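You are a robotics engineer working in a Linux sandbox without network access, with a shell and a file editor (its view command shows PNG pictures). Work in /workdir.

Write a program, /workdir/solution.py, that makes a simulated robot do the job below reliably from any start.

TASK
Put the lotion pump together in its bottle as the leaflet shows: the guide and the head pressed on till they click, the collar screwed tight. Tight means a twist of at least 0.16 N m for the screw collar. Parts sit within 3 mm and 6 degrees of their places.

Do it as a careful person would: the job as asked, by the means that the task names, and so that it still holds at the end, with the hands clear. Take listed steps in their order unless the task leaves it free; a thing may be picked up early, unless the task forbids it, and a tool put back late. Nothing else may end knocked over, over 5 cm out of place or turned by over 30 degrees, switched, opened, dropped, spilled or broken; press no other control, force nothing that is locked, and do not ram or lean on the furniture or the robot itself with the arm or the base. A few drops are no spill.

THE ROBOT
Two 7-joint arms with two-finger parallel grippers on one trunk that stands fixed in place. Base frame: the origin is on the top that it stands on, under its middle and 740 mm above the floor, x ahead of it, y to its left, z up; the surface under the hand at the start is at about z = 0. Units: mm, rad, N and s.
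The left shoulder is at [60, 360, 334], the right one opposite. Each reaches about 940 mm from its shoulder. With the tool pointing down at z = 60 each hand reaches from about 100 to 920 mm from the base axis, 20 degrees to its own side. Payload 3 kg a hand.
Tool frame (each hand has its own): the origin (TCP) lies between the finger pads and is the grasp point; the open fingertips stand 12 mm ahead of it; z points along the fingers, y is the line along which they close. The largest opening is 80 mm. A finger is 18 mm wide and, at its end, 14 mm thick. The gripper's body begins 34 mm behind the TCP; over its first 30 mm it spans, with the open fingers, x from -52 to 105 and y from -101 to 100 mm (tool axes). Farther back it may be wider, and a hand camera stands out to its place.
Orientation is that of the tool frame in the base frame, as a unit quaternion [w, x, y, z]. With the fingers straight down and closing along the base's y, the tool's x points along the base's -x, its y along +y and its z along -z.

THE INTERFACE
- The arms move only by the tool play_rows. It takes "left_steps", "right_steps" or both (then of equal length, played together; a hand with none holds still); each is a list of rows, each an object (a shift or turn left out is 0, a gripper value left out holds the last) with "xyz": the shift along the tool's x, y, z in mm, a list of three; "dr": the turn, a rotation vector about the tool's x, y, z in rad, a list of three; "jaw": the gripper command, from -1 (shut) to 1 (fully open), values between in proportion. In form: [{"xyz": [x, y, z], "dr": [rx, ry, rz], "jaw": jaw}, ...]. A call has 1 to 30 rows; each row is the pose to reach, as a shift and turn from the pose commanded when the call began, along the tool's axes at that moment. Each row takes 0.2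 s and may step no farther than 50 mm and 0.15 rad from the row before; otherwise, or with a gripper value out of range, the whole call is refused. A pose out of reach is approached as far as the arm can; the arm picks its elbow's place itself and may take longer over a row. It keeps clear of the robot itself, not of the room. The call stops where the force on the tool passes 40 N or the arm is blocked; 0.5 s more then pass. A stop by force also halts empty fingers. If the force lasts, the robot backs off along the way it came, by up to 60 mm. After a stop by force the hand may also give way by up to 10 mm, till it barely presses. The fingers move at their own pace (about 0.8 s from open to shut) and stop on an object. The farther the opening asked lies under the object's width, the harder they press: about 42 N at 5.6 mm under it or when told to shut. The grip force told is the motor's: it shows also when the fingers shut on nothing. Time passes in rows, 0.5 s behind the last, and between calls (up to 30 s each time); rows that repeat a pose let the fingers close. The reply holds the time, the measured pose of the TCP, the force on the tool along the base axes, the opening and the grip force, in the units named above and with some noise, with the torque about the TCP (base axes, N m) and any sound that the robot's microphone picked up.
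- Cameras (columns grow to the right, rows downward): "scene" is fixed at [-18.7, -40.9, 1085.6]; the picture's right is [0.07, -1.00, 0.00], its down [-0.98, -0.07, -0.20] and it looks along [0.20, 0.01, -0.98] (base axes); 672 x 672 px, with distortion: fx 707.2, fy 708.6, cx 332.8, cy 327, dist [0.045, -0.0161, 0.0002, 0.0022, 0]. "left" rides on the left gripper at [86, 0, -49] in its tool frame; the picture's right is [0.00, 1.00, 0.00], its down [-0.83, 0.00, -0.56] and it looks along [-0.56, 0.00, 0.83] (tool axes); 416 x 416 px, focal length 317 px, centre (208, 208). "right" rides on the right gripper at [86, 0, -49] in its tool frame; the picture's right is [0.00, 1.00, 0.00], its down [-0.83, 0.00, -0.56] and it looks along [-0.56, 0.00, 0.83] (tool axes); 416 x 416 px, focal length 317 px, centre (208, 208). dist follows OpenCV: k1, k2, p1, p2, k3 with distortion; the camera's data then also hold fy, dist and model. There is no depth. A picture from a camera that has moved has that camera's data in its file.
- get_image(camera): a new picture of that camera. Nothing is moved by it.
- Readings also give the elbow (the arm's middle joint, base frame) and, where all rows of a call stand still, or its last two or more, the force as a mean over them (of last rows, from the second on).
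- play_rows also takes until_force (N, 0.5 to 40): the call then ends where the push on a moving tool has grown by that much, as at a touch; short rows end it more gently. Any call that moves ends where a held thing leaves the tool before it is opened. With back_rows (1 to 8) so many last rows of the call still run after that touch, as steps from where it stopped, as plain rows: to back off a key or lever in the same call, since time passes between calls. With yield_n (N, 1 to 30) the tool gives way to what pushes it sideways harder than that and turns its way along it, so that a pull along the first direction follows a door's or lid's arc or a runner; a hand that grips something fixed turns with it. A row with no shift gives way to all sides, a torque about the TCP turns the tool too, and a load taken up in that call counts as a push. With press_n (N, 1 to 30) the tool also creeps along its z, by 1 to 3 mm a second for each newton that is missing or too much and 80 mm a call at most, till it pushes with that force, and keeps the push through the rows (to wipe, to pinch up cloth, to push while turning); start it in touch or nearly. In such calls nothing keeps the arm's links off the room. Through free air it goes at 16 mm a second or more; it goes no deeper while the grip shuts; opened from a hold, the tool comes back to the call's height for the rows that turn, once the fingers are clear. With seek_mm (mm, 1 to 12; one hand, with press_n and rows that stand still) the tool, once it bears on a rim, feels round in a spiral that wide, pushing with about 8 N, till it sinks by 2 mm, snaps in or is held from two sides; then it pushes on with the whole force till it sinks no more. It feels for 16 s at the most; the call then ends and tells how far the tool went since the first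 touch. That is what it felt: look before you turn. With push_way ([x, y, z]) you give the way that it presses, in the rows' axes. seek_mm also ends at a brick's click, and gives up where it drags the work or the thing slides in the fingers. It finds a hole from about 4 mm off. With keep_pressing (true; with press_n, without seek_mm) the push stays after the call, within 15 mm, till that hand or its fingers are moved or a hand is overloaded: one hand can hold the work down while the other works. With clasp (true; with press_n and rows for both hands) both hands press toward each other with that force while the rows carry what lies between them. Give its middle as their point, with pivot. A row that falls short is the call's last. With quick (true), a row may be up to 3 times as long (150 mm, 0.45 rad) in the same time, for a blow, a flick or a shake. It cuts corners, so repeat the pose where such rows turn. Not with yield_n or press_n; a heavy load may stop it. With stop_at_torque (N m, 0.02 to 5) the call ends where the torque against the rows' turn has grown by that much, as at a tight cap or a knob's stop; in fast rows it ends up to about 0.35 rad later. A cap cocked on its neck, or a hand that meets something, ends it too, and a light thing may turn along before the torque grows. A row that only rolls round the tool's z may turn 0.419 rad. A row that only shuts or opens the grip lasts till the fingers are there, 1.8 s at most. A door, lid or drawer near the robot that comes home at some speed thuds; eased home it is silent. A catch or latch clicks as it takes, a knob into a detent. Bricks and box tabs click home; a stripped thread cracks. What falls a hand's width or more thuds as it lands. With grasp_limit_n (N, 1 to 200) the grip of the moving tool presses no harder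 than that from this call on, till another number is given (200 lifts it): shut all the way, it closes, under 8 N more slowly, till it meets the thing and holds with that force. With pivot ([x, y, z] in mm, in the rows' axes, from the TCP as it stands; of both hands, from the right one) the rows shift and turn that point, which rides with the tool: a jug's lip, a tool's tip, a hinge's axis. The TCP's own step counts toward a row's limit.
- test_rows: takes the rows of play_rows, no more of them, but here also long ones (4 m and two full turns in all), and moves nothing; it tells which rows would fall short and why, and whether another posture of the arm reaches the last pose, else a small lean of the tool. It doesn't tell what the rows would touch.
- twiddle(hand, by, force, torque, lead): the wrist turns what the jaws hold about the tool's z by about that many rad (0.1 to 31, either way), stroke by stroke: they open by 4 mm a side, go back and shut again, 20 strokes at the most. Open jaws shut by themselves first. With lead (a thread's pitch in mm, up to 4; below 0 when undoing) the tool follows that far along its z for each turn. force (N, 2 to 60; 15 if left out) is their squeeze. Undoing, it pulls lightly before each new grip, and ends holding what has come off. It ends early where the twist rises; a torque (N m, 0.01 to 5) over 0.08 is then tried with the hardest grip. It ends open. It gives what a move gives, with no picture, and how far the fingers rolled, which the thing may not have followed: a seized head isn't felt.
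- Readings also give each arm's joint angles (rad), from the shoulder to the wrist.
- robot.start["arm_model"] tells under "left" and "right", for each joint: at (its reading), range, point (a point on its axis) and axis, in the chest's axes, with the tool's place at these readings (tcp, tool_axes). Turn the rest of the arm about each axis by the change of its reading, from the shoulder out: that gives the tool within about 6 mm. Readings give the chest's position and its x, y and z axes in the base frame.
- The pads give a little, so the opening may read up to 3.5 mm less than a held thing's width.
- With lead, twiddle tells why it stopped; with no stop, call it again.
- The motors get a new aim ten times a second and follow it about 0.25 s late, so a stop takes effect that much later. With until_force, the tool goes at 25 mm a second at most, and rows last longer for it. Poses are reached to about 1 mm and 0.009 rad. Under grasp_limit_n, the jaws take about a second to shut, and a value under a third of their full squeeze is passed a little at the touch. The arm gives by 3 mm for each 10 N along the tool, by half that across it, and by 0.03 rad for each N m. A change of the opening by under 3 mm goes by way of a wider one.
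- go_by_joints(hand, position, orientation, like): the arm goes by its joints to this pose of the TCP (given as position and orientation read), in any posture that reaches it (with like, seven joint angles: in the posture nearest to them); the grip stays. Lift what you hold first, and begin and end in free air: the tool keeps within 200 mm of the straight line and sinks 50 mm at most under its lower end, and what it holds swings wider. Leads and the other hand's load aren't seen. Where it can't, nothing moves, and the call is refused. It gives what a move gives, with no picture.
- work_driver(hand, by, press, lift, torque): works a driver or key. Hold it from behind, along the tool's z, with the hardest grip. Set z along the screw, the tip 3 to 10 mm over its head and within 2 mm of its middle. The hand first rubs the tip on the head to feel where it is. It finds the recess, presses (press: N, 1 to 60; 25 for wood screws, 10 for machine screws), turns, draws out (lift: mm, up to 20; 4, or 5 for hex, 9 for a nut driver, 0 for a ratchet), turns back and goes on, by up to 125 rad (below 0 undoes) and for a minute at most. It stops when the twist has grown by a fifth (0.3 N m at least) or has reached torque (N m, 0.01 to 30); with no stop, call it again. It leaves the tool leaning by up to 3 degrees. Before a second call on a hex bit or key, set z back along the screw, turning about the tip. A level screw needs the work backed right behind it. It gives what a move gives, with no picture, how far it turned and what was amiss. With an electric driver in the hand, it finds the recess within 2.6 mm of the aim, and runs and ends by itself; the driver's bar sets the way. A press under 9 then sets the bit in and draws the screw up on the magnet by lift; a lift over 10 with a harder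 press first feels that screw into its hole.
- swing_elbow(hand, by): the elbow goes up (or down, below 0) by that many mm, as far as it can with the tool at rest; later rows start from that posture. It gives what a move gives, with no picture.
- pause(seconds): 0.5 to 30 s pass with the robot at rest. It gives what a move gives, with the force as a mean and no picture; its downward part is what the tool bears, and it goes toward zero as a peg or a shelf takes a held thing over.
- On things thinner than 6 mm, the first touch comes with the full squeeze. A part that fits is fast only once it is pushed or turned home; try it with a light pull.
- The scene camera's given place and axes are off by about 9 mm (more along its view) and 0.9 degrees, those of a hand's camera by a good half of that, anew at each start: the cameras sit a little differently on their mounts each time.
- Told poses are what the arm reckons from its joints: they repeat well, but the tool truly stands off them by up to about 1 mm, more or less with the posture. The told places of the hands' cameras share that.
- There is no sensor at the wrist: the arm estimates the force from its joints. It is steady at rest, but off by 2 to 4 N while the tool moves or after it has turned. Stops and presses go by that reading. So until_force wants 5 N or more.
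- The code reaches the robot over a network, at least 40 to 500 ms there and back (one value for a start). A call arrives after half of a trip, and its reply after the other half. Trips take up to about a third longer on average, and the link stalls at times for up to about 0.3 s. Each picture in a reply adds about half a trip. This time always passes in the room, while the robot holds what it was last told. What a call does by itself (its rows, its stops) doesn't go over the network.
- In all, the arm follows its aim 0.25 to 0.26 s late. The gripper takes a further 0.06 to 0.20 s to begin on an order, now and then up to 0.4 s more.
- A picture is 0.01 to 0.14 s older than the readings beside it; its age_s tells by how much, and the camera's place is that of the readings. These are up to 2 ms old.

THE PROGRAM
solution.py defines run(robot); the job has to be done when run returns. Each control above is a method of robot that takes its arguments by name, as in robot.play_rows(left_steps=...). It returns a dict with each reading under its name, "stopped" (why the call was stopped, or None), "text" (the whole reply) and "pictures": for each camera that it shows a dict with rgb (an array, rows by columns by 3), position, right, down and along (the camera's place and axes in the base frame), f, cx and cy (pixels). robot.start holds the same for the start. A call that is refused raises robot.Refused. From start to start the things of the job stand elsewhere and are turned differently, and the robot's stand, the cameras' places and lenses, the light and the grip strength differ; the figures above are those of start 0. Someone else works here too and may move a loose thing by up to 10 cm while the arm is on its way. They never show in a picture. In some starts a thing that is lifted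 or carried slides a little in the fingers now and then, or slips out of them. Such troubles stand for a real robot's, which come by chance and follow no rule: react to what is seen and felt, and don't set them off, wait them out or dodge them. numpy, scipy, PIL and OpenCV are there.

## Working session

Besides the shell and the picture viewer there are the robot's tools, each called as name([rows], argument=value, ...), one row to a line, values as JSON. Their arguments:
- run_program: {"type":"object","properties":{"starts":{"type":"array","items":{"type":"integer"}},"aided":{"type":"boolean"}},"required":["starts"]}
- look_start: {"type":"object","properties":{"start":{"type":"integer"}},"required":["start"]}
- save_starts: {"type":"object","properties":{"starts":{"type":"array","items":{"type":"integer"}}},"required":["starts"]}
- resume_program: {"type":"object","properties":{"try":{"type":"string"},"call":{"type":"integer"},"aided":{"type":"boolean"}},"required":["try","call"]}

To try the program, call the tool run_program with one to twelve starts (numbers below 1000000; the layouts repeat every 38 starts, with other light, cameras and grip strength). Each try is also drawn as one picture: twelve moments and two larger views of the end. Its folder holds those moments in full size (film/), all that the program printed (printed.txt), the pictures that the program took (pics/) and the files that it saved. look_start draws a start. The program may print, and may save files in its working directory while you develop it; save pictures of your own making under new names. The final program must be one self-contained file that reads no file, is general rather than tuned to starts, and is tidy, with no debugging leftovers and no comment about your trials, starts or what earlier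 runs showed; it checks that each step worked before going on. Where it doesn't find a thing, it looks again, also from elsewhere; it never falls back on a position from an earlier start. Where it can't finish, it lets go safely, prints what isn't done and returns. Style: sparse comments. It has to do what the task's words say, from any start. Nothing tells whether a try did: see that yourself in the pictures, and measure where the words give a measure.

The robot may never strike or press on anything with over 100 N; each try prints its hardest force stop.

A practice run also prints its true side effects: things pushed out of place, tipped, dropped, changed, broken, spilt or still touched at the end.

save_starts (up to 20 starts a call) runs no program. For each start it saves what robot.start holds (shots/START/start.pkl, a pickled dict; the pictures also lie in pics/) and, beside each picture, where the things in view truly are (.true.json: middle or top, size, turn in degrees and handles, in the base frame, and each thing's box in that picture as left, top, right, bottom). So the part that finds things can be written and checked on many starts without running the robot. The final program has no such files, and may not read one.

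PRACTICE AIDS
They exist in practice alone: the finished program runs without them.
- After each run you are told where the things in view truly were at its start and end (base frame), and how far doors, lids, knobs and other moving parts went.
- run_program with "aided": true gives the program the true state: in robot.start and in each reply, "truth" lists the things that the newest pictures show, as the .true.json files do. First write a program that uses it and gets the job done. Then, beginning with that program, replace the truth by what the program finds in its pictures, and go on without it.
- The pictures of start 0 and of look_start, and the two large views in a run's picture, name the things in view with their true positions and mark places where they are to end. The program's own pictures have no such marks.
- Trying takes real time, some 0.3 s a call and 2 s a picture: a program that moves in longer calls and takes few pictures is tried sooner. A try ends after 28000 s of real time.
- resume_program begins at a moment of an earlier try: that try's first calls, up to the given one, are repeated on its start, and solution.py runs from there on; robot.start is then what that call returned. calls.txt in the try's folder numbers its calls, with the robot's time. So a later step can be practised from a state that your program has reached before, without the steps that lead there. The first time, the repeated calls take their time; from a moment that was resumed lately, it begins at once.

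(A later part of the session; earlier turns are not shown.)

View /tmp/a.png

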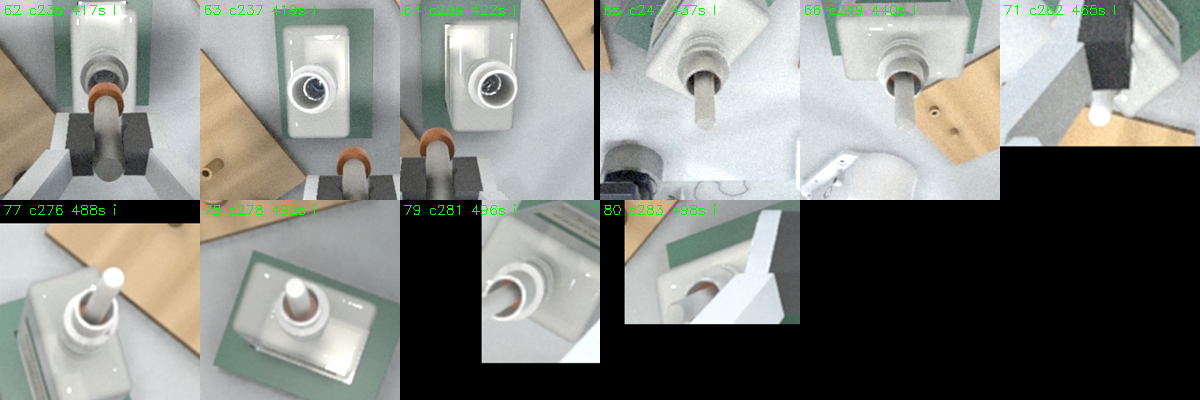

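View /tmp/bore056.png

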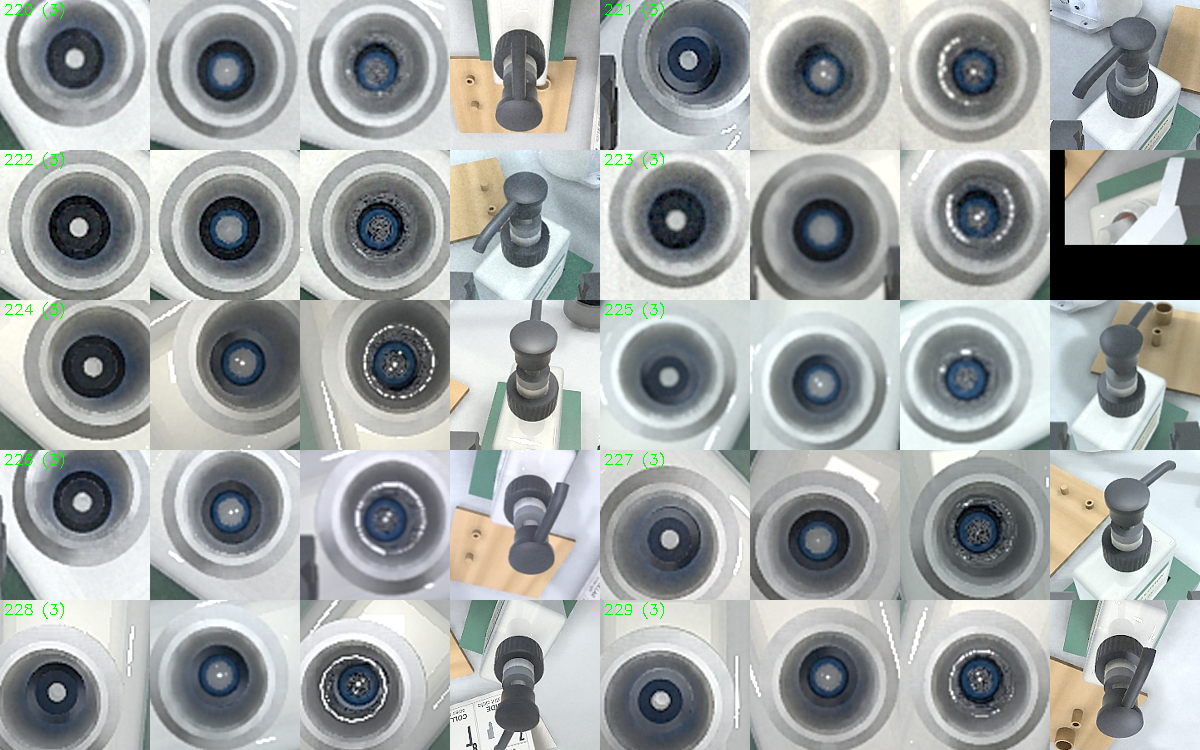

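```bash
cd /workdir && sed -n 190,262p runs/056_start223/calls.txt | tr '\n' ';'
```

```text
190 346.0 s play_rows;191 346.4 s get_image;192 347.9 s play_rows;193 349.1 s play_rows;194 350.4 s play_rows;195 351.9 s play_rows;196 353.4 s play_rows;197 355.6 s go_by_joints;198 356.8 s go_by_joints;199 357.1 s get_image;200 359.0 s play_rows;201 359.3 s get_image;202 361.3 s play_rows;203 361.6 s get_image;204 363.5 s play_rows;205 365.5 s play_rows;206 369.4 s play_rows;207 370.6 s play_rows;208 372.2 s play_rows;209 373.7 s play_rows;210 375.2 s go_by_joints;211 375.5 s get_image;212 378.3 s go_by_joints;213 379.8 s go_by_joints;214 380.2 s get_image;215 382.0 s go_by_joints;216 386.4 s go_by_joints;217 386.8 s get_image;218 390.2 s play_rows;219 393.2 s go_by_joints;220 395.4 s go_by_joints;221 397.3 s go_by_joints;222 398.6 s go_by_joints;223 398.9 s get_image;224 399.5 s test_rows;225 402.2 s play_rows;226 402.5 s get_image;227 404.1 s play_rows;228 405.5 s play_rows;229 407.0 s play_rows;230 408.4 s play_rows;231 409.5 s play_rows;232 413.4 s go_by_joints;233 415.4 s go_by_joints;234 416.8 s go_by_joints;235 417.1 s get_image;236 419.0 s play_rows;237 419.4 s get_image;238 421.2 s play_rows;239 421.6 s get_image;240 423.7 s play_rows;241 425.8 s play_rows;242 430.2 s play_rows;243 431.5 s play_rows;244 433.0 s play_rows;245 434.4 s play_rows;246 436.4 s go_by_joints;247 436.8 s get_image;248 439.1 s go_by_joints;249 439.5 s get_image;250 441.7 s play_rows;251 444.7 s go_by_joints;252 447.0 s go_by_joints;253 449.8 s go_by_joints;254 450.1 s get_image;255 453.9 s go_by_joints;256 454.3 s get_image;257 457.1 s go_by_joints;258 457.5 s get_image;259 460.3 s go_by_joints;260 460.7 s get_image;261 464.5 s go_by_joints;262 464.8 s get_image;
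```

```bash
cd /workdir && cat src/40_view.py && cat src/50_scene.py
```

```text
# Seeing

CAMERA = pose(np.transpose([[0, 1, 0], [-0.827, 0, -0.5622], [-0.5622, 0, 0.827]]), (85.9, 0, -48.7))

PAD_EDGES = [((7.4, 1.5, 10.1), (7.5, 9, 10.15)), ((9.3, 9.33, 8.3), (9.3, 9.39, -5.1)), ((7.8, 7.96, -6.8), (-8.2, 7.96, -6.8)),
             ((-8.7, 1.5, -6.1), (-8.7, 7.5, -6.2)), ((9.1, 2, -6.3), (9.1, 8, -6.3))]


def blurred(image, sigma):
    return cv2.GaussianBlur(image, (0, 0), sigma)


def slope_of(image):
    return cv2.Scharr(image, -1, 1, 0) + 1j * cv2.Scharr(image, -1, 0, 1)


def edges_of(rgb, scale):
    """Edge strength, about 1 on a clear edge, with twice the angle of its normal as the phase."""
    mixed = rgb @ np.float32([[1, 0.9, 0.5], [1, -0.9, 0.5], [1, 0, -1]])
    slope = slope_of(blurred(mixed, 0.75 * scale) - blurred(mixed, 3.5 * scale))
    slope /= np.median(np.abs(slope[::3, ::3]), (0, 1)) + 12 / scale
    return (slope ** 2).sum(-1) / (3 * blurred((np.abs(slope) ** 2).sum(-1), 2 * scale) + 7)


def morphed(image, operation, size):
    return cv2.morphologyEx(image, operation, cv2.getStructuringElement(cv2.MORPH_ELLIPSE, (size, size)))


def ramp(values, low, high):
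    return np.clip((values - low) / (high - low), 0, 1)


def finger_solids(opening):
    one = [box(-9.5, 9.5, -0.5, 15, -6.5, 12.5), box(-11, 11, 8, 24, -14, -4), box(-12, 12, 14, 34, -40, -12)]
    return [solid for side in (0, np.pi) for solid in placed(pose(about(2, side)) @ shift(y=opening / 2), one)]


def finger_shape(opening):
    edges = [np.add(ends, (0, opening / 2, 0)) * (1, side, 1) for ends in PAD_EDGES for side in (1, -1)]
    return Shape([cylinder(1, 0, 1)], [rod(*ends, count=8) for ends in edges], {})


def nudged(T, x, centre):
    """The poses T shifted by x[:3] and turned by x[3:] about their own point `centre`."""
    R = turn(np.reshape(x, (-1, 6))[:, 3:]).reshape(np.shape(x)[:-1] + (3, 3)) @ T[..., :3, :3]
    return pose(R, T[..., :3, 3] + (T[..., :3, :3] - R) @ centre + x[..., :3])


class View:
    """One picture from a hand camera, as maps of edge direction and of colour."""

    def __init__(self, arm, picture, opening):
        self.arm, self.opening, self.rgb = arm, opening, np.asarray(picture['rgb'])
        axes = Rotation.from_matrix(np.transpose([picture[key] for key in ('right', 'down', 'along')]))
        self.tool = pose(axes.as_matrix(), picture['position']) @ inv(CAMERA)
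        self.focus, self.centre = picture['f'], complex(picture['cx'] - 0.5, picture['cy'] - 0.5)
        self.maps = {}
        self.hand = placed(self.tool, finger_solids(opening))
        self.shade([])

    @property
    def T(self):
        return self.tool @ self.arm.mount

    def from_hand(self):
        """The same picture, placed in the tool's frame."""
        view = copy.copy(self)
        view.tool = pose()
        view.shade(finger_solids(self.opening))
        return view

    def edge_map(self, blur, finish):
        if blur:
            sharp = self.edges(0, finish) * float(np.hypot(1, blur / (1.2 if finish == 'faint' else 0.8)))
            soft = blurred(sharp[..., None].view(np.float32), blur)
            return (cv2.resize(soft, None, fx=0.5, fy=0.5) if blur > 2 else soft).view(np.complex64)
        if finish == 'shiny':
            return 0.7 * self.edges() + slope_of(blurred(np.float32(self.tone('glinting')), 1)) ** 2 / 170
        return 0.6 * (self.edges() + edges_of(self.rgb, 2)) if finish == 'faint' else edges_of(self.rgb, 1)

    def edges(self, blur=0, finish='plain', pixels=None):
        """An edge map, or its values at the pixels. The maps are kept as bytes to spare memory."""
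        if (blur, finish) not in self.maps:
            edges = 50 * self.edge_map(blur, finish)
            self.maps[blur, finish] = np.dstack([edges.real, edges.imag]).round().clip(-127, 127).astype(np.int8)
        codes = self.maps[blur, finish]
        return (np.float32(codes if pixels is None else self.at(codes, pixels)) / 50).view(np.complex64)[..., 0]

    def tone(self, name):
        if name not in self.maps:
            logs = np.log(blurred(self.rgb.astype(np.float32), 0.7) + 8)
            red, yellow, light = logs[..., 0] - logs[..., 1], logs[..., 1] - logs[..., 2], logs.mean(-1)
            grey = np.hypot(red, yellow) < max(0.25, np.quantile(np.hypot(red, yellow), 0.05))
            red, yellow = red - np.median(red[grey]), yellow - np.median(yellow[grey])
            around = cv2.medianBlur((light * 45).astype(np.uint8), 181) / np.float32(45)
            glints = morphed(morphed(logs[..., 1:].mean(-1), cv2.MORPH_TOPHAT, 7), cv2.MORPH_CLOSE, 11)
            clear = self.edges() * ramp(np.abs(self.edges(1)), 0.2, 0.45)
            edgy = blurred(np.abs(clear), 4)
            curved = edgy - np.hypot(blurred(clear.real, 4), blurred(clear.imag, 4))
            tones = {'green': ramp(-red, 0.12, 0.25) * ramp(yellow, -0.06, 0.02),
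                     'blue': ramp(-red, 0.1, 0.25) * ramp(-yellow, 0.1, 0.25),
                     'orange': ramp(red, 0.36, 0.55) * ramp(yellow, 0.1, 0.3),
                     'wood': ramp(red, 0.08, 0.18) * ramp(yellow, 0.15, 0.3),
                     'dark': ramp(around - light, 0.25, 0.6) * ramp(np.hypot(red, yellow), 0.3, 0.15),
                     'glinting': ramp(glints - np.median(glints), 0.04, 0.25), 'edgy': ramp(edgy + 2 * curved, 0.03, 0.3)}
            self.maps.update({key: value.astype(np.float16) for key, value in tones.items()})
        return self.maps[name]

    def pixel(self, points):
        return self.centre + self.focus * (points[..., 0] + 1j * points[..., 1]) / np.maximum(points[..., 2], 1)

    def at(self, image, pixels):
        scale = image.shape[0] / self.rgb.shape[0]
        rows, columns = (((v + 0.5) * scale).clip(0, n - 1).astype(int) for v, n in zip((pixels.imag, pixels.real), image.shape))
        return image[rows, columns]

    def rays(self):
        rows, columns = np.mgrid[1.5:self.rgb.shape[0]:4, 1.5:self.rgb.shape[1]:4]
        return np.dstack([columns - self.centre.real, rows - self.centre.imag, 0 * rows + self.focus]) / self.focus @ self.T[:3, :3].T

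    def shade(self, solids, ignored=()):
        """Notes how far the camera sees before the solids are in the way, and blanks out the ignored ones."""
        self.depth = first_hit(solids, self.T[:3, 3], self.rays(), 0.5)
        self.depth[np.isfinite(first_hit(ignored, self.T[:3, 3], self.rays(), 3))] = -np.inf
        self.depth[[0, -1]] = self.depth[:, [0, -1]] = -np.inf

    def sees(self, points, pixels):
        return (points[..., 2] > 20) & (points[..., 2] < self.at(self.depth, pixels) + 5)

    def trace(self, shape, local):
        """The outline for poses in the camera's frame: its points, pixels, normals and visible lengths."""
        turned, origin = np.swapaxes(local[:, :3, :3], 1, 2).astype(np.float32), local[:, None, :3, 3].astype(np.float32)
        eyes = -(turned * origin).sum(-1)
        _, first, group = np.unique(np.round(unit(eyes - shape.middle) * 9) @ [1, 32, 1024], True, True)
        points, along = (v.astype(np.float32)[group] for v in shape.outline(eyes[first]))
        there = points @ turned + origin
        pixels = self.pixel(there)
        step = 10 * (self.pixel(there + 0.1 * along @ turned) - pixels)
        length = np.abs(step)
        return points, pixels, 1j * step / (length + 1e-6), length * self.sees(there, pixels)

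    def ranges(self, shape, poses):
        """How far ahead each pose lies; 0 where it is out of the picture."""
        middle = apply(inv(self.T), shape.centre(poses))
        ahead = middle[..., 2]
        return ahead * (ahead > 30) * (np.abs(middle[..., :2]).max(-1) < ahead * self.centre.real / self.focus + shape.size)


def match(shape, poses, views, blur=0, strict=0):
    """For each pose, how many pixels of its outline lie within about `blur` mm of edges, and how many are in view.

    Strictness discounts edges that all run one way."""
    found, total = np.zeros((2, len(poses)))
    for view in views:
        ranges = view.ranges(shape, poses)
        shown = np.nonzero(ranges)[0]
        for first in range(0, len(shown), 800):
            near = shown[first:first + 800]
            level = round(2 * np.log2(np.clip(blur * view.focus / np.median(ranges[shown]), 1, 8)))
            _, pixels, normals, lengths = view.trace(shape, inv(view.T) @ poses[near])
            phases = normals.conj() ** 2
            edges = (view.edges(2 ** (level / 2), shape.finish, pixels) * phases).real.clip(-0.3, 0.8) / 0.8
            hits, length = (lengths * edges).sum(-1), lengths.sum(-1)
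            found[near] += hits - strict * np.abs((lengths * phases * (edges - (hits / (length + 1))[:, None])).sum(-1))
            total[near] += length
    return found, total


def climb(merit, starts, centre, spread, blurs, tries=60):
    """Random search round each start with shrinking steps, dropping the poorer starts; the best come first."""
    chance = np.random.default_rng(0)
    for k, blur in enumerate(blurs):
        steps = chance.normal(size=(len(starts), tries, 6)) * spread * 0.65 ** k
        steps[:, 0] = 0
        trials = nudged(starts[:, None], steps, centre)
        merits = merit(trials.reshape(-1, 4, 4), blur).reshape(len(starts), -1)
        order = np.argsort(-merits.max(1))[:max(4, int(0.75 * len(starts)))]
        starts = trials[order, merits.argmax(1)[order]]
    return starts


def settle(sights, spread, reaches=(2.5, 1.5, 1, 1)):
    """Least squares for the x that lays the outlines sights(x) on the edges; x is expected within the spread."""
    free = np.diag(spread)[np.nonzero(spread)]
    x = np.zeros(len(free))
    offsets = np.linspace(-5, 5, 31)
    for reach in reaches:
        aims = []
        for view, shape, local, trust in sights(x @ free):
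            points, pixels, normals, lengths = (v[0] for v in view.trace(shape, local[None]))
            line = pixels[:, None] + offsets * normals[:, None]
            edge = map_coordinates(view.edges(0, shape.finish), [line.imag, line.real], order=1)
            edge = np.maximum((edge * normals[:, None].conj() ** 2).real, 1e-3) ** 2
            near = edge * np.exp(-0.5 * (offsets / reach) ** 2)
            edge *= np.abs(offsets - offsets[near.argmax(1), None]) < 1.5
            aims.append((view, points, (line * edge).sum(1) / edge.sum(1), normals.conj() * np.sqrt(trust * lengths * near.max(1))))

        def misses(x):
            return np.concatenate([((view.pixel(apply(sight[2], points)) - aim) * weight).real
                                   for (view, points, aim, weight), sight in zip(aims, sights(x @ free))] + [x])

        here = misses(x)
        slopes = np.transpose([misses(x + step) - here for step in 1e-3 * np.eye(len(x))]) * 1e3
        x -= np.linalg.lstsq(slopes, here)[0]
    return x @ free

# Finding things

GRID = np.dstack(np.meshgrid(np.arange(-60, 721, 4), np.arange(-720, 721, 4), 0, indexing='ij')).astype(np.float32)
FIXTURES = ('holder', 'large board', 'small board', 'leaflet')


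def tint(shape, poses, views):
    """For each pose, the share of its spots that show their colour."""
    votes, count = np.zeros((2, len(poses)))
    for view, (tone, spots) in itertools.product(views, shape.spots.items()):
        there = carried(inv(view.T) @ poses, spots)
        pixels = view.pixel(there)
        seen = view.sees(there, pixels) / len(spots)
        votes += (seen * view.at(view.tone(tone), pixels)).sum(-1)
        count += seen.sum(-1)
    return votes / (count + 0.3)


def merit_of(shape, views, strict=0):
    def merit(poses, blur):
        found, total = match(shape, poses, views, blur, strict)
        return found * (0.3 + tint(shape, poses, views)) if shape.finish == 'shiny' else found - 0.2 * total
    return merit


def fitted(shape, start, views, spread):
    spread = np.array(spread)
    T = climb(merit_of(shape, views), np.array([start] * 2), shape.middle, spread, max(spread) * 0.6 ** np.arange(5))[0]
    T = eased(shape, T, views, spread)
    if not shape.period:
        T[:3, :3] = turn_onto(start[:3, 2], T[:3, 2]) @ start[:3, :3]
    return T


def eased(shape, T, views, spread):
    x = settle(lambda x: [(view, shape, inv(view.T) @ nudged(T, x, shape.middle), 0.2) for view in views], spread)
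    return nudged(T, x, shape.middle)


def standard(name, T):
    """Of the poses that look alike, the one whose x is level; the spring has no top end, so its foot is the lower one."""
    if name == 'spring' and T[2, 2] < -0.5:
        T = T @ pose(about(0, np.pi), SHAPES[name].height * EZ)
    return T if SHAPES[name].period else T @ pose(about(2, -np.arctan2(T[2, 0], T[2, 1] + 1e-3)))


def varied(shape, poses, count, crowd=1):
    """The first poses, with no more than `crowd` of them at one place."""
    centres, kept = shape.centre(poses), []
    for k, centre in enumerate(centres):
        if len(kept) < count and (norm(centres[kept] - centre) < 15).sum() < crowd:
            kept.append(k)
    return poses[kept]


class Scene:
    """Where the things are, as far as they have been seen."""

    def __init__(self):
        self.where, self.barren = {}, []

    def solids(self, but=(), above=0):
        """The things' solids, without the fixtures' slabs that do not reach a given height."""
        return [(T @ S, half, radius) for name, T in self.where.items() if name not in but
                for S, half, radius in SHAPES[name].solids if name not in FIXTURES or S[2, 3] + half[2] > above]

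    def ground(self, points, name):
        slabs = [] if name in FIXTURES else [solid for solid in self.solids(set(SHAPES) - set(FIXTURES[:3])) if not solid[2]]
        return np.maximum(101 - first_hit(slabs, points * [1, 1, 0] + 100 * EZ, -EZ, -1), 0)

    def rested(self, name, poses):
        hull = carried(poses, SHAPES[name].hull)
        return pose(p=(self.ground(hull, name) - hull[..., 2]).max(-1)[..., None] * EZ) @ poses

    def shade(self, views, name, blank=False):
        solids = POST + ARM_BASES + self.solids([name], above=9.5)
        for view in views:
            view.shade([] if blank else view.hand + solids, view.hand + solids if blank else [])

    def far_edge(self, views):
        """How far ahead the table ends at the wall."""
        self.shade(views, None, blank=True)
        piece = Shape([box(0, 1, -100, 100, -1, 0)], [rod(-100 * EY, 100 * EY)], {})
        x, y = grid(np.arange(600, 800, 2), np.arange(-600, 601, 200))
        found, total = (np.bincount(x, values) for values in match(piece, pose(p=np.c_[x, y, 0 * x]), views, 4))
        return np.argmax(found / (total + 200))

    def guesses(self, name, views):
        """For each way that the thing can rest, poses at which the pictures agree on its colours."""
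        shape, plans = SHAPES[name], {}
        ground = self.ground(GRID, name)

        def plan(tone, height):
            if (tone, height) not in plans:
                points, votes, count = GRID + np.float32((ground[..., None] + height) * EZ), 0, 0.7
                for view in views:
                    there = carried(np.float32(inv(view.T)), points.reshape(-1, 3))
                    pixels = view.pixel(there)
                    seen = view.sees(there, pixels)
                    votes, count = votes + seen * np.float32(view.at(view.tone(tone), pixels)), count + seen
                plans[tone, height] = (votes / count * (count > 2)).reshape(ground.shape)
            return plans[tone, height]

        for turns in shape.postures():
            poses, scores = [], []
            for T in turns:
                score = np.mean([np.roll(plan(tone, 4 * z), (-x, -y), (0, 1)) for tone, spots in shape.spots.items()
                                 for x, y, z in np.round(apply(T, spots) / 4).astype(int)], 0)
                peaks = np.where(score >= maximum_filter(score, 3) - 0.2 / len(turns), score, 0).ravel()
                best = np.argsort(-peaks)[:30 + 600 // len(turns)]
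                poses.append(pose(p=GRID.reshape(-1, 3)[best]) @ T)
                scores.append(peaks[best])
            scores = np.concatenate(scores)
            yield self.rested(name, np.concatenate(poses)[scores >= 0.3 * scores.max()])

    def around(self, name, T):
        shape = SHAPES[name]
        steps = np.arange(-10, 11, 1.25 if shape.size < 10 else 2.5)
        places = pose(p=shape.centre(T) + list(itertools.product(steps, steps, [0])))
        return [self.rested(name, (places[:, None] @ turns).reshape(-1, 4, 4)) for turns in shape.postures()] + [T[None]]

    def search(self, name, views, near=None, blur=4.5):
        """Candidate poses of a thing and their likeness, the best first."""
        shape, candidates = SHAPES[name], []
        self.shade(views, name, blank=True)
        merit = merit_of(shape, views, strict=name not in FIXTURES)
        blurs = min(blur, shape.size / 4) * np.array([1, 1, 0.6, 0.6, 0.3, 0.3])
        lean = 0 if name in FIXTURES + ('ball',) else 0.08
        spread = np.array([1, 1, 0, 0, 0, 0]) * (2 + shape.size / 30) + [0, 0, 0, lean, lean, min(0.1, 6 / shape.size)]
        for poses in [*self.guesses(name, views), *([] if near is None else self.around(name, near))]:
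            poses = varied(shape, poses[np.argsort(-self.likeness(name, poses, views, blurs[0]))], 20, crowd=5)
            candidates.append(climb(lambda P, blur: merit(self.rested(name, P), blur), poses, shape.middle, spread, blurs, 24))
        poses = self.rested(name, np.concatenate(candidates))
        scores = self.likeness(name, poses, views) * (0.96 + 0.04 * poses[:, 2, 2])
        if near is not None:
            scores *= ramp(norm(shape.centre(poses) - shape.centre(near)), 400, 10)
        return poses[np.argsort(-scores)], -np.sort(-scores)

    def likeness(self, name, poses, views, blur=0):
        shape = SHAPES[name]
        found, total = match(shape, poses, views, blur, strict=1.3)
        score = found / (total + 4 * shape.size)
        if 'edgy' not in shape.spots:
            score *= ramp(tint(shape, poses, views), -0.05, 0.35)
        if name not in FIXTURES:
            others = self.solids([name], above=9.5) + POST + ARM_BASES
            score *= ramp(distance(others, carried(poses, np.vstack([shape.hull, shape.middle / 2]))).min(-1), -7, -2)
        for part, place in self.barren:
            score *= np.where((part == name) & (norm(shape.centre(poses) - place) < 12), 0.6, 1)
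        return score

    def refine(self, name, T, views):
        """The pose near T that fits the pictures best, at a resting tilt if that fits about as well."""
        shape = SHAPES[name]
        self.shade(views, name)
        free = np.array([2, 2, 2, 0.06, 0.06, 0.06])
        if name not in FIXTURES + ('ball',):
            T = fitted(shape, T, views, free)
        ups = np.concatenate([shape.rests[:, 2], shape.rests[:, 2] @ about(2, shape.period)])
        if not shape.period:
            ups = norm(ups[:, :2])[:, None] * unit(T[2, :3] * [1, 1, 0]) + ups * EZ
        tilt = np.cross(T[:3, :3] @ ups[np.argmax(ups @ T[2, :3])], EZ)
        level = fitted(shape, self.rested(name, nudged(T, np.r_[ORIGIN, tilt], shape.middle)), views, free * [1, 1, 0.2, 0, 0, 0.5])
        merits = merit_of(shape, views)(np.array([level, T]), 0)
        return level if merits[0] > merits[1] * (0.8 + norm(tilt)) else T
```

```bash
cd /workdir && cat src/30_shapes.py && cat build.py && ls dev
```

```text
# An outline is a list of short pieces: centre, direction times length, signed radius, side that it must face.

def ring(radius, height, x=0, y=0, weight=1):
    angle = all_round(int(8 + radius))
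    pieces = np.zeros((len(angle), 10))
    pieces[:, :3] = about(2, angle)[:, :, 0] * radius + [x, y, height]
    pieces[:, 3:6] = about(2, angle)[:, :, 1] * radius * angle[1] * weight
    return pieces


def rod(p, q, radius=0, facing=(0, 0, 0), weight=1, count=0):
    step = np.subtract(q, p)
    count = count or int(1 + 0.9 * norm(step) ** 0.55)
    return np.array([[*(p + step * (k + 0.5) / count), *(step * weight / count), r, *facing]
                     for k in range(count) for r in {radius, -radius}])


def wall(radius, low, high, x=0, y=0, weight=1):
    return rod((x, y, low), (x, y, high), radius, weight=weight)


def loop(corners, weight=1):
    return np.vstack([rod(p, q, weight=weight) for p, q in zip(corners, corners[1:] + corners[:1])])


def frame(x, y, height, weight=1):
    return loop([(-x, -y, height), (x, -y, height), (x, y, height), (-x, y, height)], weight)


def rounded_box(half, height, radius):
    pieces = []
    for a, b, c in ((EX, EY, EZ), (EY, EZ, EX), (EZ, EX, EY)):
        for side in (b + c, b - c, c - b, -b - c):
            ends = [(side + way) * np.subtract(half, radius) + height * EZ for way in (a, -a)]
            pieces.append(rod(*ends, radius, unit(side)))
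    return np.vstack(pieces)


class Shape:
    """A thing's solids, visible outline, coloured spots and resting tilts; its origin is the middle of its foot."""

    def __init__(self, solids, outline, spots, tilts=(0,), period=0, rolls=0, finish='plain'):
        self.solids, self.pieces, self.period, self.finish = solids, np.vstack(outline), period, finish
        self.spots = {tone: np.array(points, float)[:, :3] for tone, points in spots.items()}
        self.rests = about(0, np.radians(tilts)) @ about(2, np.radians(rolls))
        self.hull = np.vstack([apply(T, np.vstack([ring(radius, z)[:, :3] for z in (-half[2], half[2])]) if radius
                                     else half * list(itertools.product((-1, 1), repeat=3))) for T, half, radius in solids])
        self.corners = np.vstack([apply(T, about(2, all_round(6))[:, :, 0] * radius + half * z if radius
                                        else half * list(itertools.product((-1, 1), (-1, 1), [z])))
                                  for T, half, radius in solids for z in ((-1, 0, 1) if half[2] > 15 else (-1, 1))])
        self.height = self.hull[:, 2].max()
        self.middle = self.height / 2 * EZ
        self.size = norm(self.hull - self.middle).max()

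    @staticmethod
    def joined(members):
        solids = [solid for shape, T in members for solid in placed(T, shape.solids)]
        return Shape(solids, [np.c_[apply(T, p[:, :3]), p[:, 3:6] @ T[:3, :3].T, p[:, 6], p[:, 7:] @ T[:3, :3].T]
                              for shape, T in members for p in [shape.pieces]], {})

    def centre(self, poses):
        return poses[..., :3, 3] + poses[..., :3, :3] @ self.middle

    def postures(self):
        """For each resting tilt, poses turned all round with their middle over the origin."""
        for rest in self.rests:
            count = 1 if not self.period and abs(rest[2, 2]) > 0.99 else int(min(14 + self.size / 2, 100))
            R = about(2, all_round(count)) @ rest
            yield pose(R, -R @ self.middle * [1, 1, 0] - (self.hull @ rest[2]).min() * EZ)

    def outline(self, eyes):
        """Points and directions of the outline as seen from each eye; hidden pieces get no length."""
        centre, along, radius, facing = np.split(self.pieces, [3, 6, 7], axis=1)
        across = np.cross(unit(along), eyes[:, None] - centre)
        near = np.minimum(np.abs(radius) / (norm(across)[..., None] + 1e-9), 1)
        out = np.sign(radius) * np.sqrt(1 - near ** 2) * unit(across) + near * np.cross(unit(across), unit(along))
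        points = centre + np.abs(radius) * out
        shown = (near[..., 0] < 1) & ((out * facing).sum(-1) >= 0.7 * norm(facing))
        shown &= np.isinf(first_hit(self.solids, points, eyes[:, None] - points, -0.1)) | (norm(facing) > 0)
        used = shown.any(0)
        return points[:, used], (along * shown[..., None])[:, used]


class MirrorBall(Shape):
    def outline(self, eyes):
        """The ball's rim and the horizon that it reflects."""
        back = unit(eyes - self.middle)[:, None]
        level = unit(self.pieces[:, :3])
        curves = self.middle + self.height / 2 * np.array([unit(np.cross(back, level)), unit(back + level)])
        along = (np.roll(curves, -1, 2) - np.roll(curves, 1, 2)) / 2
        return np.concatenate(curves, 1), np.concatenate(along, 1)


def axis_spots(*heights):
    return np.outer(heights, EZ)


def board(x, y, pegs):
    return Shape([box(-x, x, -y, y, 0, 9)] + [cylinder(r, 9, top, u, v) for u, v, r, _, top in pegs],
                 [frame(x, y, 9), frame(x, y, 0, 0.5)] + [ring(r, top, u, v) for u, v, *radii, top in pegs for r in radii if r],
                 {'wood': [(u * x, v * y, 9) for u in (-0.9, -0.3, 0.3, 0.9) for v in (-0.9, -0.3, 0.3, 0.9)]},
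                 period=2 * np.pi)


SLANT = pose(about(1, -1.08))
SHAPES = {
    'holder': Shape(
        [box(-75, 75, -55, 55, 0, 10), box(-75, -48.5, -55, 55, 0, 38), box(48.5, 75, -55, 55, 0, 38),
         box(-75, 75, -55, -28, 0, 38), box(-75, 75, 28, 55, 0, 38)],
        [frame(75, 55, 38), frame(48.5, 28, 38), frame(75, 55, 10.5), frame(48.5, 28, 10.5)],
        {'green': np.vstack([frame(68, 48, 36)[::3], frame(55, 34, 36)[::3]])}, period=np.pi),
    'large board': board(95, 110, [(-55, -20, 18, 14.2, 39), (10, -20, 8.8, 5, 39)]),
    'small board': board(85, 100, [(-45, 50, 14.3, 10.6, 19.5), (-50, -60, 7, 4, 18.5), (5, -60, 5.6, 0, 22.5)]),
    'leaflet': Shape(
        placed(SLANT, [box(0, 303, -215, 215, -6, 0)]) + [box(8, 195, -215, 215, -5, 5), box(135, 195, -215, 215, 0, 240)],
        [loop([apply(SLANT, (v, u, 0)) for v, u in ((0, -210), (0, 210), (300, 210), (300, -210))])],
        {'edgy': apply(SLANT, [(v, u, 0) for v in (30, 60, 90) for u in range(-190, 191, 38)]),
         'green': apply(SLANT, [(20, u, 0) for u in range(-190, -55, 13)])}, period=2 * np.pi),
    'bottle': Shape(
        [box(-47.5, 47.5, -27, 27, 0, 112), cylinder(17.5, 112, 134)],
        [rounded_box((47.5, 27, 55.8), 55.8, 5.5), ring(17.5, 134), ring(14.3, 134), wall(17.5, 113, 133)]
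        + [loop([(-35.2, y, 76), (35.2, y, 76), (35.2, y, 86), (-35.2, y, 86)]) for y in (-27, 27)],
        {'edgy': np.vstack([ring(15, 130)[::4, :3], [(x, y, 78) for x in (-30, 0, 30) for y in (-27, 27)]]),
         'green': [(x, y, 81) for x in (-25, 0, 25) for y in (-27, 27)]}, (0, 90, 90), np.pi, (0, 0, 90), 'faint'),
    'barrel': Shape(
        [cylinder(9.3, 0, 8), cylinder(13, 8, 86), cylinder(17.5, 70, 73)],
        [ring(9.3, 0, weight=0.5), ring(13, 8, weight=0.5), wall(13, 8, 70), ring(17.5, 70), ring(17.5, 73), wall(13, 73, 86),
         ring(13, 86), ring(11.2, 86)],
        {'edgy': axis_spots(8, 40, 70, 84)}, (0, 86, 180)),
    'tube': Shape(
        [cylinder(4.5, 0, 65), cylinder(10, 65, 76)],
        [ring(4.5, 0), wall(4.5, 0, 64), ring(10, 65), wall(10, 65, 76), ring(10, 76), ring(7.15, 76)],
        {'blue': ring(7, 71)[::4]}, (0, 85, 180)),
    'ball': MirrorBall([cylinder(4.2, 1.9, 10.1), cylinder(0.1, 0, 12)], [ring(8, 0)], {'glinting': axis_spots(7)}, finish='shiny'),
    'spring': Shape(
        [cylinder(9.25, 0, 40)],
        [ring(9.25, 0.5), ring(7.3, 0, weight=0.5), wall(9.25, 0.5, 39.5), ring(9.25, 39.5), ring(7.3, 40, weight=0.5)],
        {'glinting': np.vstack([ring(4, height)[::3] for height in (4, 14, 26, 36)])}, (0, 90), finish='shiny'),
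    'plunger': Shape(
        [cylinder(8, 0, 1.3), cylinder(10, 1.3, 12), cylinder(6, 12, 62)],
        [ring(10, 1.3), wall(10, 1.3, 12), ring(10, 12), ring(6, 12), wall(6, 12, 60), ring(4.9, 62)],
        {'orange': ring(8, 8)[::4]}, (0, 95, 180)),
    'guide': Shape(
        [cylinder(10.2, 0, 8), cylinder(13, 8, 18)],
        [ring(7, 0), ring(10.2, 1, weight=0.5), wall(10.2, 1, 8), ring(13, 8), wall(13, 8, 18), ring(13, 18), ring(6.4, 18)],
        {'edgy': ring(12, 14)[::4]}, (0, 66, 90, 180)),
    'collar': Shape(
        [cylinder(21.4, 0, 21), cylinder(20, 21, 22)],
        [ring(18.5, 0, weight=0.5), ring(21.4, 0), wall(21.4, 0, 21), ring(21.4, 21), ring(13.6, 22)],
        {'dark': ring(16, 12)[::3]}, (0, 90, 180)),
    'head': Shape(
        [cylinder(13, 0, 19), cylinder(16, 19, 22), cylinder(6, 22, 24), box(0, 57, -2.6, 2.6, 16, 21)],
        [ring(6.3, 0), ring(13, 0), wall(13, 0, 10), ring(16, 19), wall(16, 19, 22), ring(16, 22), rod((17, 0, 18.8), (50, 0, 18.4), 3.8)],
        {'dark': [(-8, 0, 14), (0, 8, 14), (0, -8, 14), (25, 0, 18), (38, 0, 18), (50, 0, 17)]},
        (0, 81, -81, 180), 2 * np.pi, (0, -13, 13, 0)),
}

import sys,glob,base64,re
src='\n\n\n'.join(open(f).read().strip('\n') for f in sorted(glob.glob('/workdir/src/*.py')))+'\n'
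src=re.sub(r'\n{4,}','\n\n\n',src)
if sys.argv[1:2]!=['clean']:
    state=[a for a in sys.argv[1:] if a.endswith('.pkl')]
    src+=open('/workdir/dev/model.py').read()+f"\nSTATE={base64.b64encode(open(state[0],'rb').read()) if state else None}\n"+open('/workdir/dev/tail.py').read()
    for a in sys.argv[1:]:
        if a.endswith('.py'): src+=open(a).read()
compile(src,'solution.py','exec')
open('/workdir/solution.py','w').write(src)
aimov.py
base.py
bore.py
c82.py
c83.py
c84.py
cal1.py
cal2.py
cal3.py
close.py
collect.py
cover.py
crops.py
det.py
det2.py
detb.py
ed.py
edge.py
feeds.py
final_v2.py
final_v3.py
fitshape.py
flip.py
gauge.py
handov.py
hem.py
inhand.py
lab.py
m1.py
map.py
model.py
mont.py
mv.py
old_solution.py
ov.py
ov2.py
p.py
par.sh
phys1.py
phys2.py
phys3.py
phys_base.py
plan.py
probe.py
probe2.py
probe3.py
probe4.py
probe5.py
pushes.py
rect.py
rect2.py
rect3.py
ref.py
round.py
routes.py
sec.sh
slide.py
strip.py
sum.py
survey.py
survey.txt
survey2.py
t1.py
t2.py
t3.py
t4.py
tail.py
tex.py
tones.py
top.py
v.py
var.py
vh.py
wall.py
why.py
x_head1.py
x_head2.py
x_head3.py
```

```bash
cd /workdir && cat dev/base.py dev/gauge.py dev/tail.py dev/ed.py; cat src/55_calibrate.py; sed -n 1,60p src/60_arm.py
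```

```text
import numpy as np, cv2, pickle, time
from scipy.spatial.transform import Rotation as Rot

def qmat(q):
    return Rot.from_quat([q[1], q[2], q[3], q[0]]).as_matrix()
def rv(v):
    return Rot.from_rotvec(v).as_matrix()
DOWN = np.diag([-1.0, 1, -1])
def down(yaw):
    return rv([0, 0, yaw]) @ DOWN
CAM_P = np.array([86., 0, -49])
CAM_A = np.array([-0.5631, 0, 0.8264])
class Arm:
    def __init__(s, robot, name):
        s.r, s.n = robot, name
        s.last = robot.start
        s.sync()
    def sync(s):
        s.p = np.array(s.last[s.n + '_position']); s.R = qmat(s.last[s.n + '_orientation'])
    def move(s, p=None, R=None, jaw=None, step=45, hold=0, **kw):
        p = s.p if p is None else np.array(p, float); R = s.R if R is None else R
        while True:
            d = s.R.T @ (p - s.p); w = Rot.from_matrix(s.R.T @ R).as_rotvec()
            n = int(max(1, np.ceil(np.linalg.norm(d) / step), np.ceil(np.linalg.norm(w) / 0.14)))
            m = min(n, 30 - hold)
            rows = [dict(xyz=list(map(float, d * k / n)), dr=list(map(float, w * k / n))) for k in range(1, m + 1)]
            rows += [dict(rows[-1]) for _ in range(hold)]
            if jaw is not None:
                for r in rows: r['jaw'] = jaw / 40 - 1
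            s.last = s.r.play_rows(**{s.n + '_steps': rows}, **kw)
            s.p = s.p + s.R @ d * m / n; s.R = s.R @ rv(w * m / n)
            if s.last['stopped']:
                print('STOP', s.last['stopped']); s.sync(); return s.last
            if m == n: return s.last
    def look(s, target, dist, R):
        s.move(np.array(target) - R @ (CAM_P + CAM_A * dist), R)
        return s.r.get_image(camera=s.n)
exec(open('/workdir/dev/lab.py').read())
import re
rows=[]
nxt={'bottle':'barrel','plunger':'guide','guide':'collar','collar':'head'}
for d in sorted(glob.glob(f'runs/{sys.argv[1]}')):
    try: V=load_run(d[5:].replace('start',''))
    except FileNotFoundError: continue
    for m in re.finditer(r'verify (bottle|barrel|plunger|guide|collar|head)\n(?:.*\n)*?.*look v(\d+)',open(d+'/log.txt').read()):
        k=int(m[2]); views=[V[k],V[k+1]]; n=m[1]
        job=Job.__new__(Job); job.scene=Scene(); job.scene.where=dict(views[0].where)
        s,T=job.gauge(n,views,job.scene.where[n]); o=f'{s:.2f} {T[:3,3]-job.scene.where[n][:3,3]} {np.degrees(np.arccos(T[2,2])):.1f}'
        a=nxt.get(n,'plunger')
        if n!='head': job.scene.where[a]=job.seat(a,137 if a=='collar' else None) if PARTS[a].onto!='guide' or n=='guide' else None; s,T=job.gauge(a,views,job.scene.where[a]); o+=f' | absent {a} {s:.2f} {T[2,3]-job.scene.where[a][2,3]:.0f}'
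        rows.append((n,d.split('start')[1],o))
for r in sorted(rows): print(*r)


# ---- development tail
import pickle, time, traceback, base64
np.set_printoptions(precision=1, suppress=True, linewidth=220)
TRUE={'holder':'bottle holder','bottle':'oblong lotion bottle','barrel':'pump barrel','tube':'dip tube','ball':'steel valve ball','spring':'pump spring','plunger':'pump plunger','guide':'stem guide','collar':'screw collar','head':'pump head','leaflet':'lotion pump leaflet','small board':'small pump parts board','large board':'large pump parts board'}
class Dev:
    n=0; depth=0; truth={}; views=[]; job=None; lines=[]; pics=0
def log(*a, out=False):
    j=Dev.job
    line=f"{Dev.n:4d} {j.reply['clock']:6.1f} "+'  '*Dev.depth+' '.join(str(x) for x in a)
    open('log.txt','a').write(line+'\n')
    if out: print(line)
def brief(x):
    if isinstance(x,Arm): return x.side
    if isinstance(x,Hold): return f'Hold({x.cost:.1f},{x.arm.side},w{x.width},at{x.grasp[:3,3]},z{x.grasp[:3,2].round(2).tolist()})'
    if isinstance(x,np.ndarray) and x.shape==(4,4): return f'T{x[:3,3]}tilt{np.degrees(np.arccos(x[2,2].clip(-1,1))):.1f}'
    if isinstance(x,np.ndarray) and x.size>8: return f'arr{x.shape}'
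    if isinstance(x,View): return f'v{x.k}'
    if isinstance(x,(list,tuple)): return '['+','.join(brief(v) for v in x[:6])+']'
    if isinstance(x,(float,np.floating)): return f'{x:.2f}'
    return str(x)
def traced(cls,name,after=None,quiet=False):
    f=getattr(cls,name,None)
    if f is None: return
    def g(self,*a,**k):
        if not quiet: log(name,*[brief(v) for v in a])
        Dev.depth+=1
        try: r=f(self,*a,**k)
        except Trouble as t:
            if not getattr(t,'told',0): t.told=1; log('TROUBLE',name,t,out=True)
            raise
        finally: Dev.depth-=1
        if r is not None or quiet: log('=',name,*([brief(v) for v in a] if quiet else []),'->',brief(r))
        if after: after(self,r,*a)
        return r
    setattr(cls,name,g)
def err(name,T):
    t=Dev.truth.get(TRUE[name])
    if not t: return ''
    h=apply(T,SHAPES[name].hull); c=(h.min(0)+h.max(0))/2
    if name=='head': c=apply(T,[20.5,0,12])
    return f"{name} err{c-np.array(t['centre'])} z{t['foot_top_z']} age{Dev.n-t['n']}"
_call=Rig.call
def call(self,name,**k):
    Dev.n+=1
    try: r=_call(self,name,**k)
    except Trouble as t:
        if 'refused' in str(t): Dev.n-=1; log('REFUSED',str(t)[:200])
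        raise
    for t in r.get('truth') or []:
        if name=='get_image': Dev.truth[t['name']]={**t,'n':Dev.n}
    if name=='play_rows':
        arm=self.arms['right_steps' in k]; rows=k[arm.side+'_steps']
        log('.',arm.side[0],len(rows),'jaw' if 'jaw' in rows[0] else '',{a:b for a,b in k.items() if 'steps' not in a} or '',arm.T[:3,3],'F',arm.read('ft_force'),'M',arm.read('torque').round(2).tolist(),'o',arm.opening,(r['stopped'] or '').replace('stopped in ','STOP ').replace(': the force on the tool changed by as much',' F')[:45],r.get('heard') or '','SHORT '+[l for l in r['text'].splitlines() if 'short' in l][0][-90:] if 'short' in r['text'] else '')
    elif name=='test_rows': log('test',r['text'][:150])
    elif name!='get_image':
        arm=self.arms[k.get('hand')=='right']
        log('.',name,arm.side[0],arm.T[:3,3],'dq',round(np.abs(arm.q-k['like']).max(),3) if 'like' in k else '','o',arm.opening,r['stopped'] or '',r.get('heard') or '')
    if r.get('heard'): log('HEARD',r['heard'],out='snap' not in str(r['heard']))
    return r
Rig.call=call
_look=Rig.look
def look(self,arm):
    v=_look(self,arm); v.k=Dev.pics; Dev.pics+=1
    Dev.views.append(dict(side=arm.side,pic={**self.reply['pictures'][arm.side],'rgb':cv2.imencode('.png',v.rgb)[1]},opening=arm.opening,q=arm.q,n=Dev.n,part=arm.part,held=arm.held,where=dict(self.scene.where),stack=list(self.stack),truth=self.reply.get('truth')))
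    log('look',f'v{v.k}')
    return v
Rig.look=look
def after_survey(self,r,*a):
    for n,T in self.scene.where.items(): log('   ',n,brief(T),err(n,T))
def after_stroke(s,r,arm,*a):
    if r and s.turned>10 and s.reply.get('truth'):
        s.call('get_image',camera=arm.side); log('YAWS',[(n,round(Dev.truth[TRUE[n]]['yaw'],1),round(Dev.truth[TRUE[n]]['centre'][2],2)) for n in('collar','bottle','holder')])
    if r and (s.turned>10 or r>.2): log('TWIST',round(r,2),'turned',round(s.turned,1))
def after_aim(self,r,arm,*a):
    log('   ',err(arm.part,arm.T@arm.held),'|',err(PARTS[arm.part].onto,self.scene.where[PARTS[arm.part].onto]),'held',brief(arm.held))
traced(Rig,'survey',after_survey); traced(Rig,'inspect'); traced(Rig,'locate',lambda s,r,n:r and log('   ',err(n,s.scene.where[n])))
traced(Job,'take_aim',after_aim)
for n in 'clear_holder make_room pick hover set_down let_go feed press insert screw recover finish release withdraw put_away'.split(): traced(Job,n)
traced(Job,'verify',lambda s,r,*a:log('VER',a[0])); traced(Job,'stroke',after_stroke)
for n in 'gauge still_there find_stack lower seated'.split(): traced(Job,n,quiet=True)
traced(Job,'fetch')
_fetch=Job.fetch
def fetch(self,name,*a):
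    pickle.dump(dict(where=self.scene.where,stack=self.stack,leads=self.leads,mounts=[a.mount for a in self.arms],busy=self.busy and self.busy.side,surveys=self.surveys),open(f'state_{Dev.n}_{name}.pkl','wb'))
    return _fetch(self,name,*a)
Job.fetch=fetch
_init=Rig.__init__
def init(self,robot):
    if 'arm_model' not in robot.start: robot.start['arm_model']=MODEL; robot.start.setdefault('chest position',[0,0,334])
    if 'left_position' not in robot.start: robot.start.update(robot.pause(seconds=0.5)); Dev.n+=1
    Dev.job=self; _init(self,robot)
    if STATE:
        s=pickle.loads(base64.b64decode(STATE))
        Dev.resume='head' if 'collar' in s['stack'] else ''
        self.scene.where,self.stack,self.leads,self.surveys=s['where'],s['stack'],s['leads'],s['surveys']
        for a,m in zip(self.arms,s['mounts']):
            a.mount=m
            if a.side==s['busy']: self.busy=a
        self.wake=lambda:None
        def once(): del self.survey
        self.survey=once
Rig.__init__=init
_work=Job.work
def work(self):
    while len(self.steps[0])==2 and 'head' in Dev.resume or self.steps[0][-1] in self.stack: self.steps.pop(0)
    _work(self)
Job.work=work
Dev.resume=''
_run=run
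def run(robot):
    t=time.time()
    try: _run(robot)
    except Exception: print(traceback.format_exc()[-900:])
    finally:
        pickle.dump((Dev.views,[a.mount for a in Dev.job.arms]),open('views.pkl','wb'))
        log('END',Dev.job.stack[-1],f'{time.time()-t:.0f}s real',Dev.pics,'pics',__import__('resource').getrusage(0).ru_maxrss//1024,'MB',out=True)

_print=print
def print(*a):
    import sys
    if str(a[0]).startswith('Setback') and not isinstance(sys.exc_info()[1],Trouble): _print('BUG',traceback.format_exc()[-700:])
    if not str(a[0]).startswith('Setback'): _print(*a)
_bore=bore_signs
def bore_signs(*a):
    r=_bore(*a); log('BORE',{k:round(float(v),2) for k,v in r.items()}); return r
class F:
    def __init__(s,n):
        import glob; s.p=(glob.glob(f'/workdir/src/{n}*.py') or [n])[0]; s.s=open(s.p).read()
    def __enter__(s): return s
    def __exit__(s,t,*a):
        if t is None: open(s.p,'w').write(s.s)
    def rep(s,a,b,new):
        i=s.s.index(a); j=s.s.index(b,i+1) if b else len(s.s); s.s=s.s[:i]+new+s.s[j:]
    def sub(s,a,b):
        assert a in s.s,a
        s.s=s.s.replace(a,b)
def calibrate(views):
    """Finds how each camera sits on its hand, from its own fingers and from the holder and boards."""
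    groups = {arm: [view for view in views if view.arm is arm] for arm in dict.fromkeys(view.arm for view in views)}
    pads = {arm: [(view, finger_shape(view.opening)) for view in own[:2] + own[-1:]] for arm, own in groups.items()}
    for arm in groups:
        arm.mount = climb(lambda M, blur: sum(match(shape, view.T @ inv(M), [view], blur)[0] for view, shape in pads[arm]),
                          np.array([CAMERA] * 6), ORIGIN, [6, 6, 6, 0, 0, 0], (1.3, 1.3, 1, 0.6, 0.6, 0, 0, 0), 150)[0]
    scene = Scene()
    for names, blur in ((FIXTURES[:1], 9), (FIXTURES[:3], 6), (FIXTURES[:3], 4.5)):
        scene.where.clear()
        for name in names:
            scene.where[name] = scene.search(name, views, blur=blur)[0][0]
        Scene().shade(views, None)
        for arm, own in groups.items():
            def merit(M, blur):
                return sum(match(SHAPES[name], view.T @ M @ inv(view.tool) @ T, [view], blur)[0]
                           for view in own for name, T in scene.where.items())
            arm.mount = inv(climb(merit, inv([arm.mount] * 2), ORIGIN, np.r_[ORIGIN, [blur / 900] * 3], blur * 0.7 ** np.arange(5))[0])
    arms, things = list(groups), list(scene.where.items())
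    starts = np.array([inv(arm.mount) for arm in arms] + [T for _, T in things] + [view.tool for view in views])
    pairs = [(i, k) for i, view in enumerate(views) for k, (name, T) in enumerate(things) if view.ranges(SHAPES[name], T)]

    def sights(x):
        cameras, places, tools = np.split(nudged(starts, x.reshape(-1, 6), ORIGIN), [len(arms), -len(views)])
        return ([(view, shape, camera, 0.2) for arm, camera in zip(arms, cameras) for view, shape in pads[arm]]
                + [(views[i], SHAPES[things[k][0]], cameras[arms.index(views[i].arm)] @ inv(tools[i]) @ places[k], 0.2)
                   for i, k in pairs])

    spread = [2, 2, 2, 0.02, 0.02, 0.02] * len(arms) + [3, 3, 0, 0, 0, 0.02] * len(things) + [0.5, 0.5, 0.5, 0, 0, 0] * len(views)
    for arm, camera in zip(arms, nudged(starts, settle(sights, spread).reshape(-1, 6), ORIGIN)):
        arm.mount = inv(camera)


# Moving

class Arm:
    def __init__(self, rig, side):
        self.rig, self.side = rig, side
        self.chain = Chain(rig.reply['arm_model'][side], rig.reply['chest position'])
        self.outward = np.sign(self.chain.shoulder[1])
        self.rest = np.array([-0.4 * self.outward, -0.7, 0.9 * self.outward, 2.1, 0, 1.5, 0]) * self.chain.signs
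        self.mount, self.aim, self.haven = CAMERA, self.T, self.T
        self.part = self.held = self.source = None
        self.dead_ends = []

    def read(self, name):
        return np.array(self.rig.reply[f'{self.side}_{name}'])

    @property
    def q(self):
        return self.read('joint angles')

    @property
    def opening(self):
        return float(self.read('opening'))

    @property
    def twist(self):
        return self.read('torque')[2]

    @property
    def T(self):
        return pose(Rotation.from_quat(np.roll(self.read('orientation'), -1)).as_matrix(), self.read('position'))

    @property
    def tip(self):
        """The fingers and what they hold, as spheres."""
        load = np.pad(apply(self.held, SHAPES[self.part].corners), ((0, 0), (0, 1))) if self.part else np.zeros((0, 4))
        return np.vstack([fingers(self.opening), load])

    def as_solids(self, q):
        upper, fore, _, tool = self.chain.frames(q)
        hinge = pose(about(2, q[0] * self.chain.signs[0]) @ about(0, np.pi / 2), self.chain.shoulder)
        return ([cylinder(100, 130, 390, *self.chain.shoulder[:2])] + placed(hinge, [cylinder(100, -165, 165)])
                + placed(upper, [cylinder(105, -316, 0, -82.5), box(-110, 90, -140, 140, -90, 90)])
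                + placed(fore, [box(-90, 90, -150, 150, -384, 90)]) + placed(tool, [box(-90, 140, -135, 135, -320, 40)])
                + (placed(tool @ self.held, SHAPES[self.part].solids) if self.part else []))

    def clearance(self, q, solids, tip):
        upper, fore, _, tool = self.chain.frames(q)
        hand = np.vstack([PALM, tip])
        room = np.minimum.reduce([gap(solids, tool, hand), gap(solids, fore, WRIST) - 5, gap(solids, upper, ELBOW) - 5,
                                  tool[..., 0, 3] + 100, fore[..., 0, 3] + 200])
        hinge = about(2, q[..., 0] * self.chain.signs[0])[..., None, :, 1]
        body = np.concatenate([carried(upper, SHOULDER), self.chain.shoulder + hinge * [[-70], [70]]], -2)
        near = np.concatenate([carried(tool, hand), carried(fore, WRIST[:5])], -2)
        sizes = np.r_[hand[:, 3], WRIST[:5, 3]][:, None] + np.r_[SHOULDER[:, 3], 62, 62]
        return np.minimum(room, (norm(near[..., None, :] - body[..., None, :, :]) - sizes).min((-1, -2)) - 15)

    def strain(self, q):
        """How awkward postures are: twisted, or close to a limit or a singularity."""
        slack = np.maximum(np.minimum(q - self.chain.low, self.chain.high - q) * [1, 1, 1, 2, 1, 1, 1] - 0.06, 1e-4)
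        return (0.12 * q[..., 2] ** 2 + 0.08 * q[..., 4] ** 2 + (0.08 / slack).max(-1)
```

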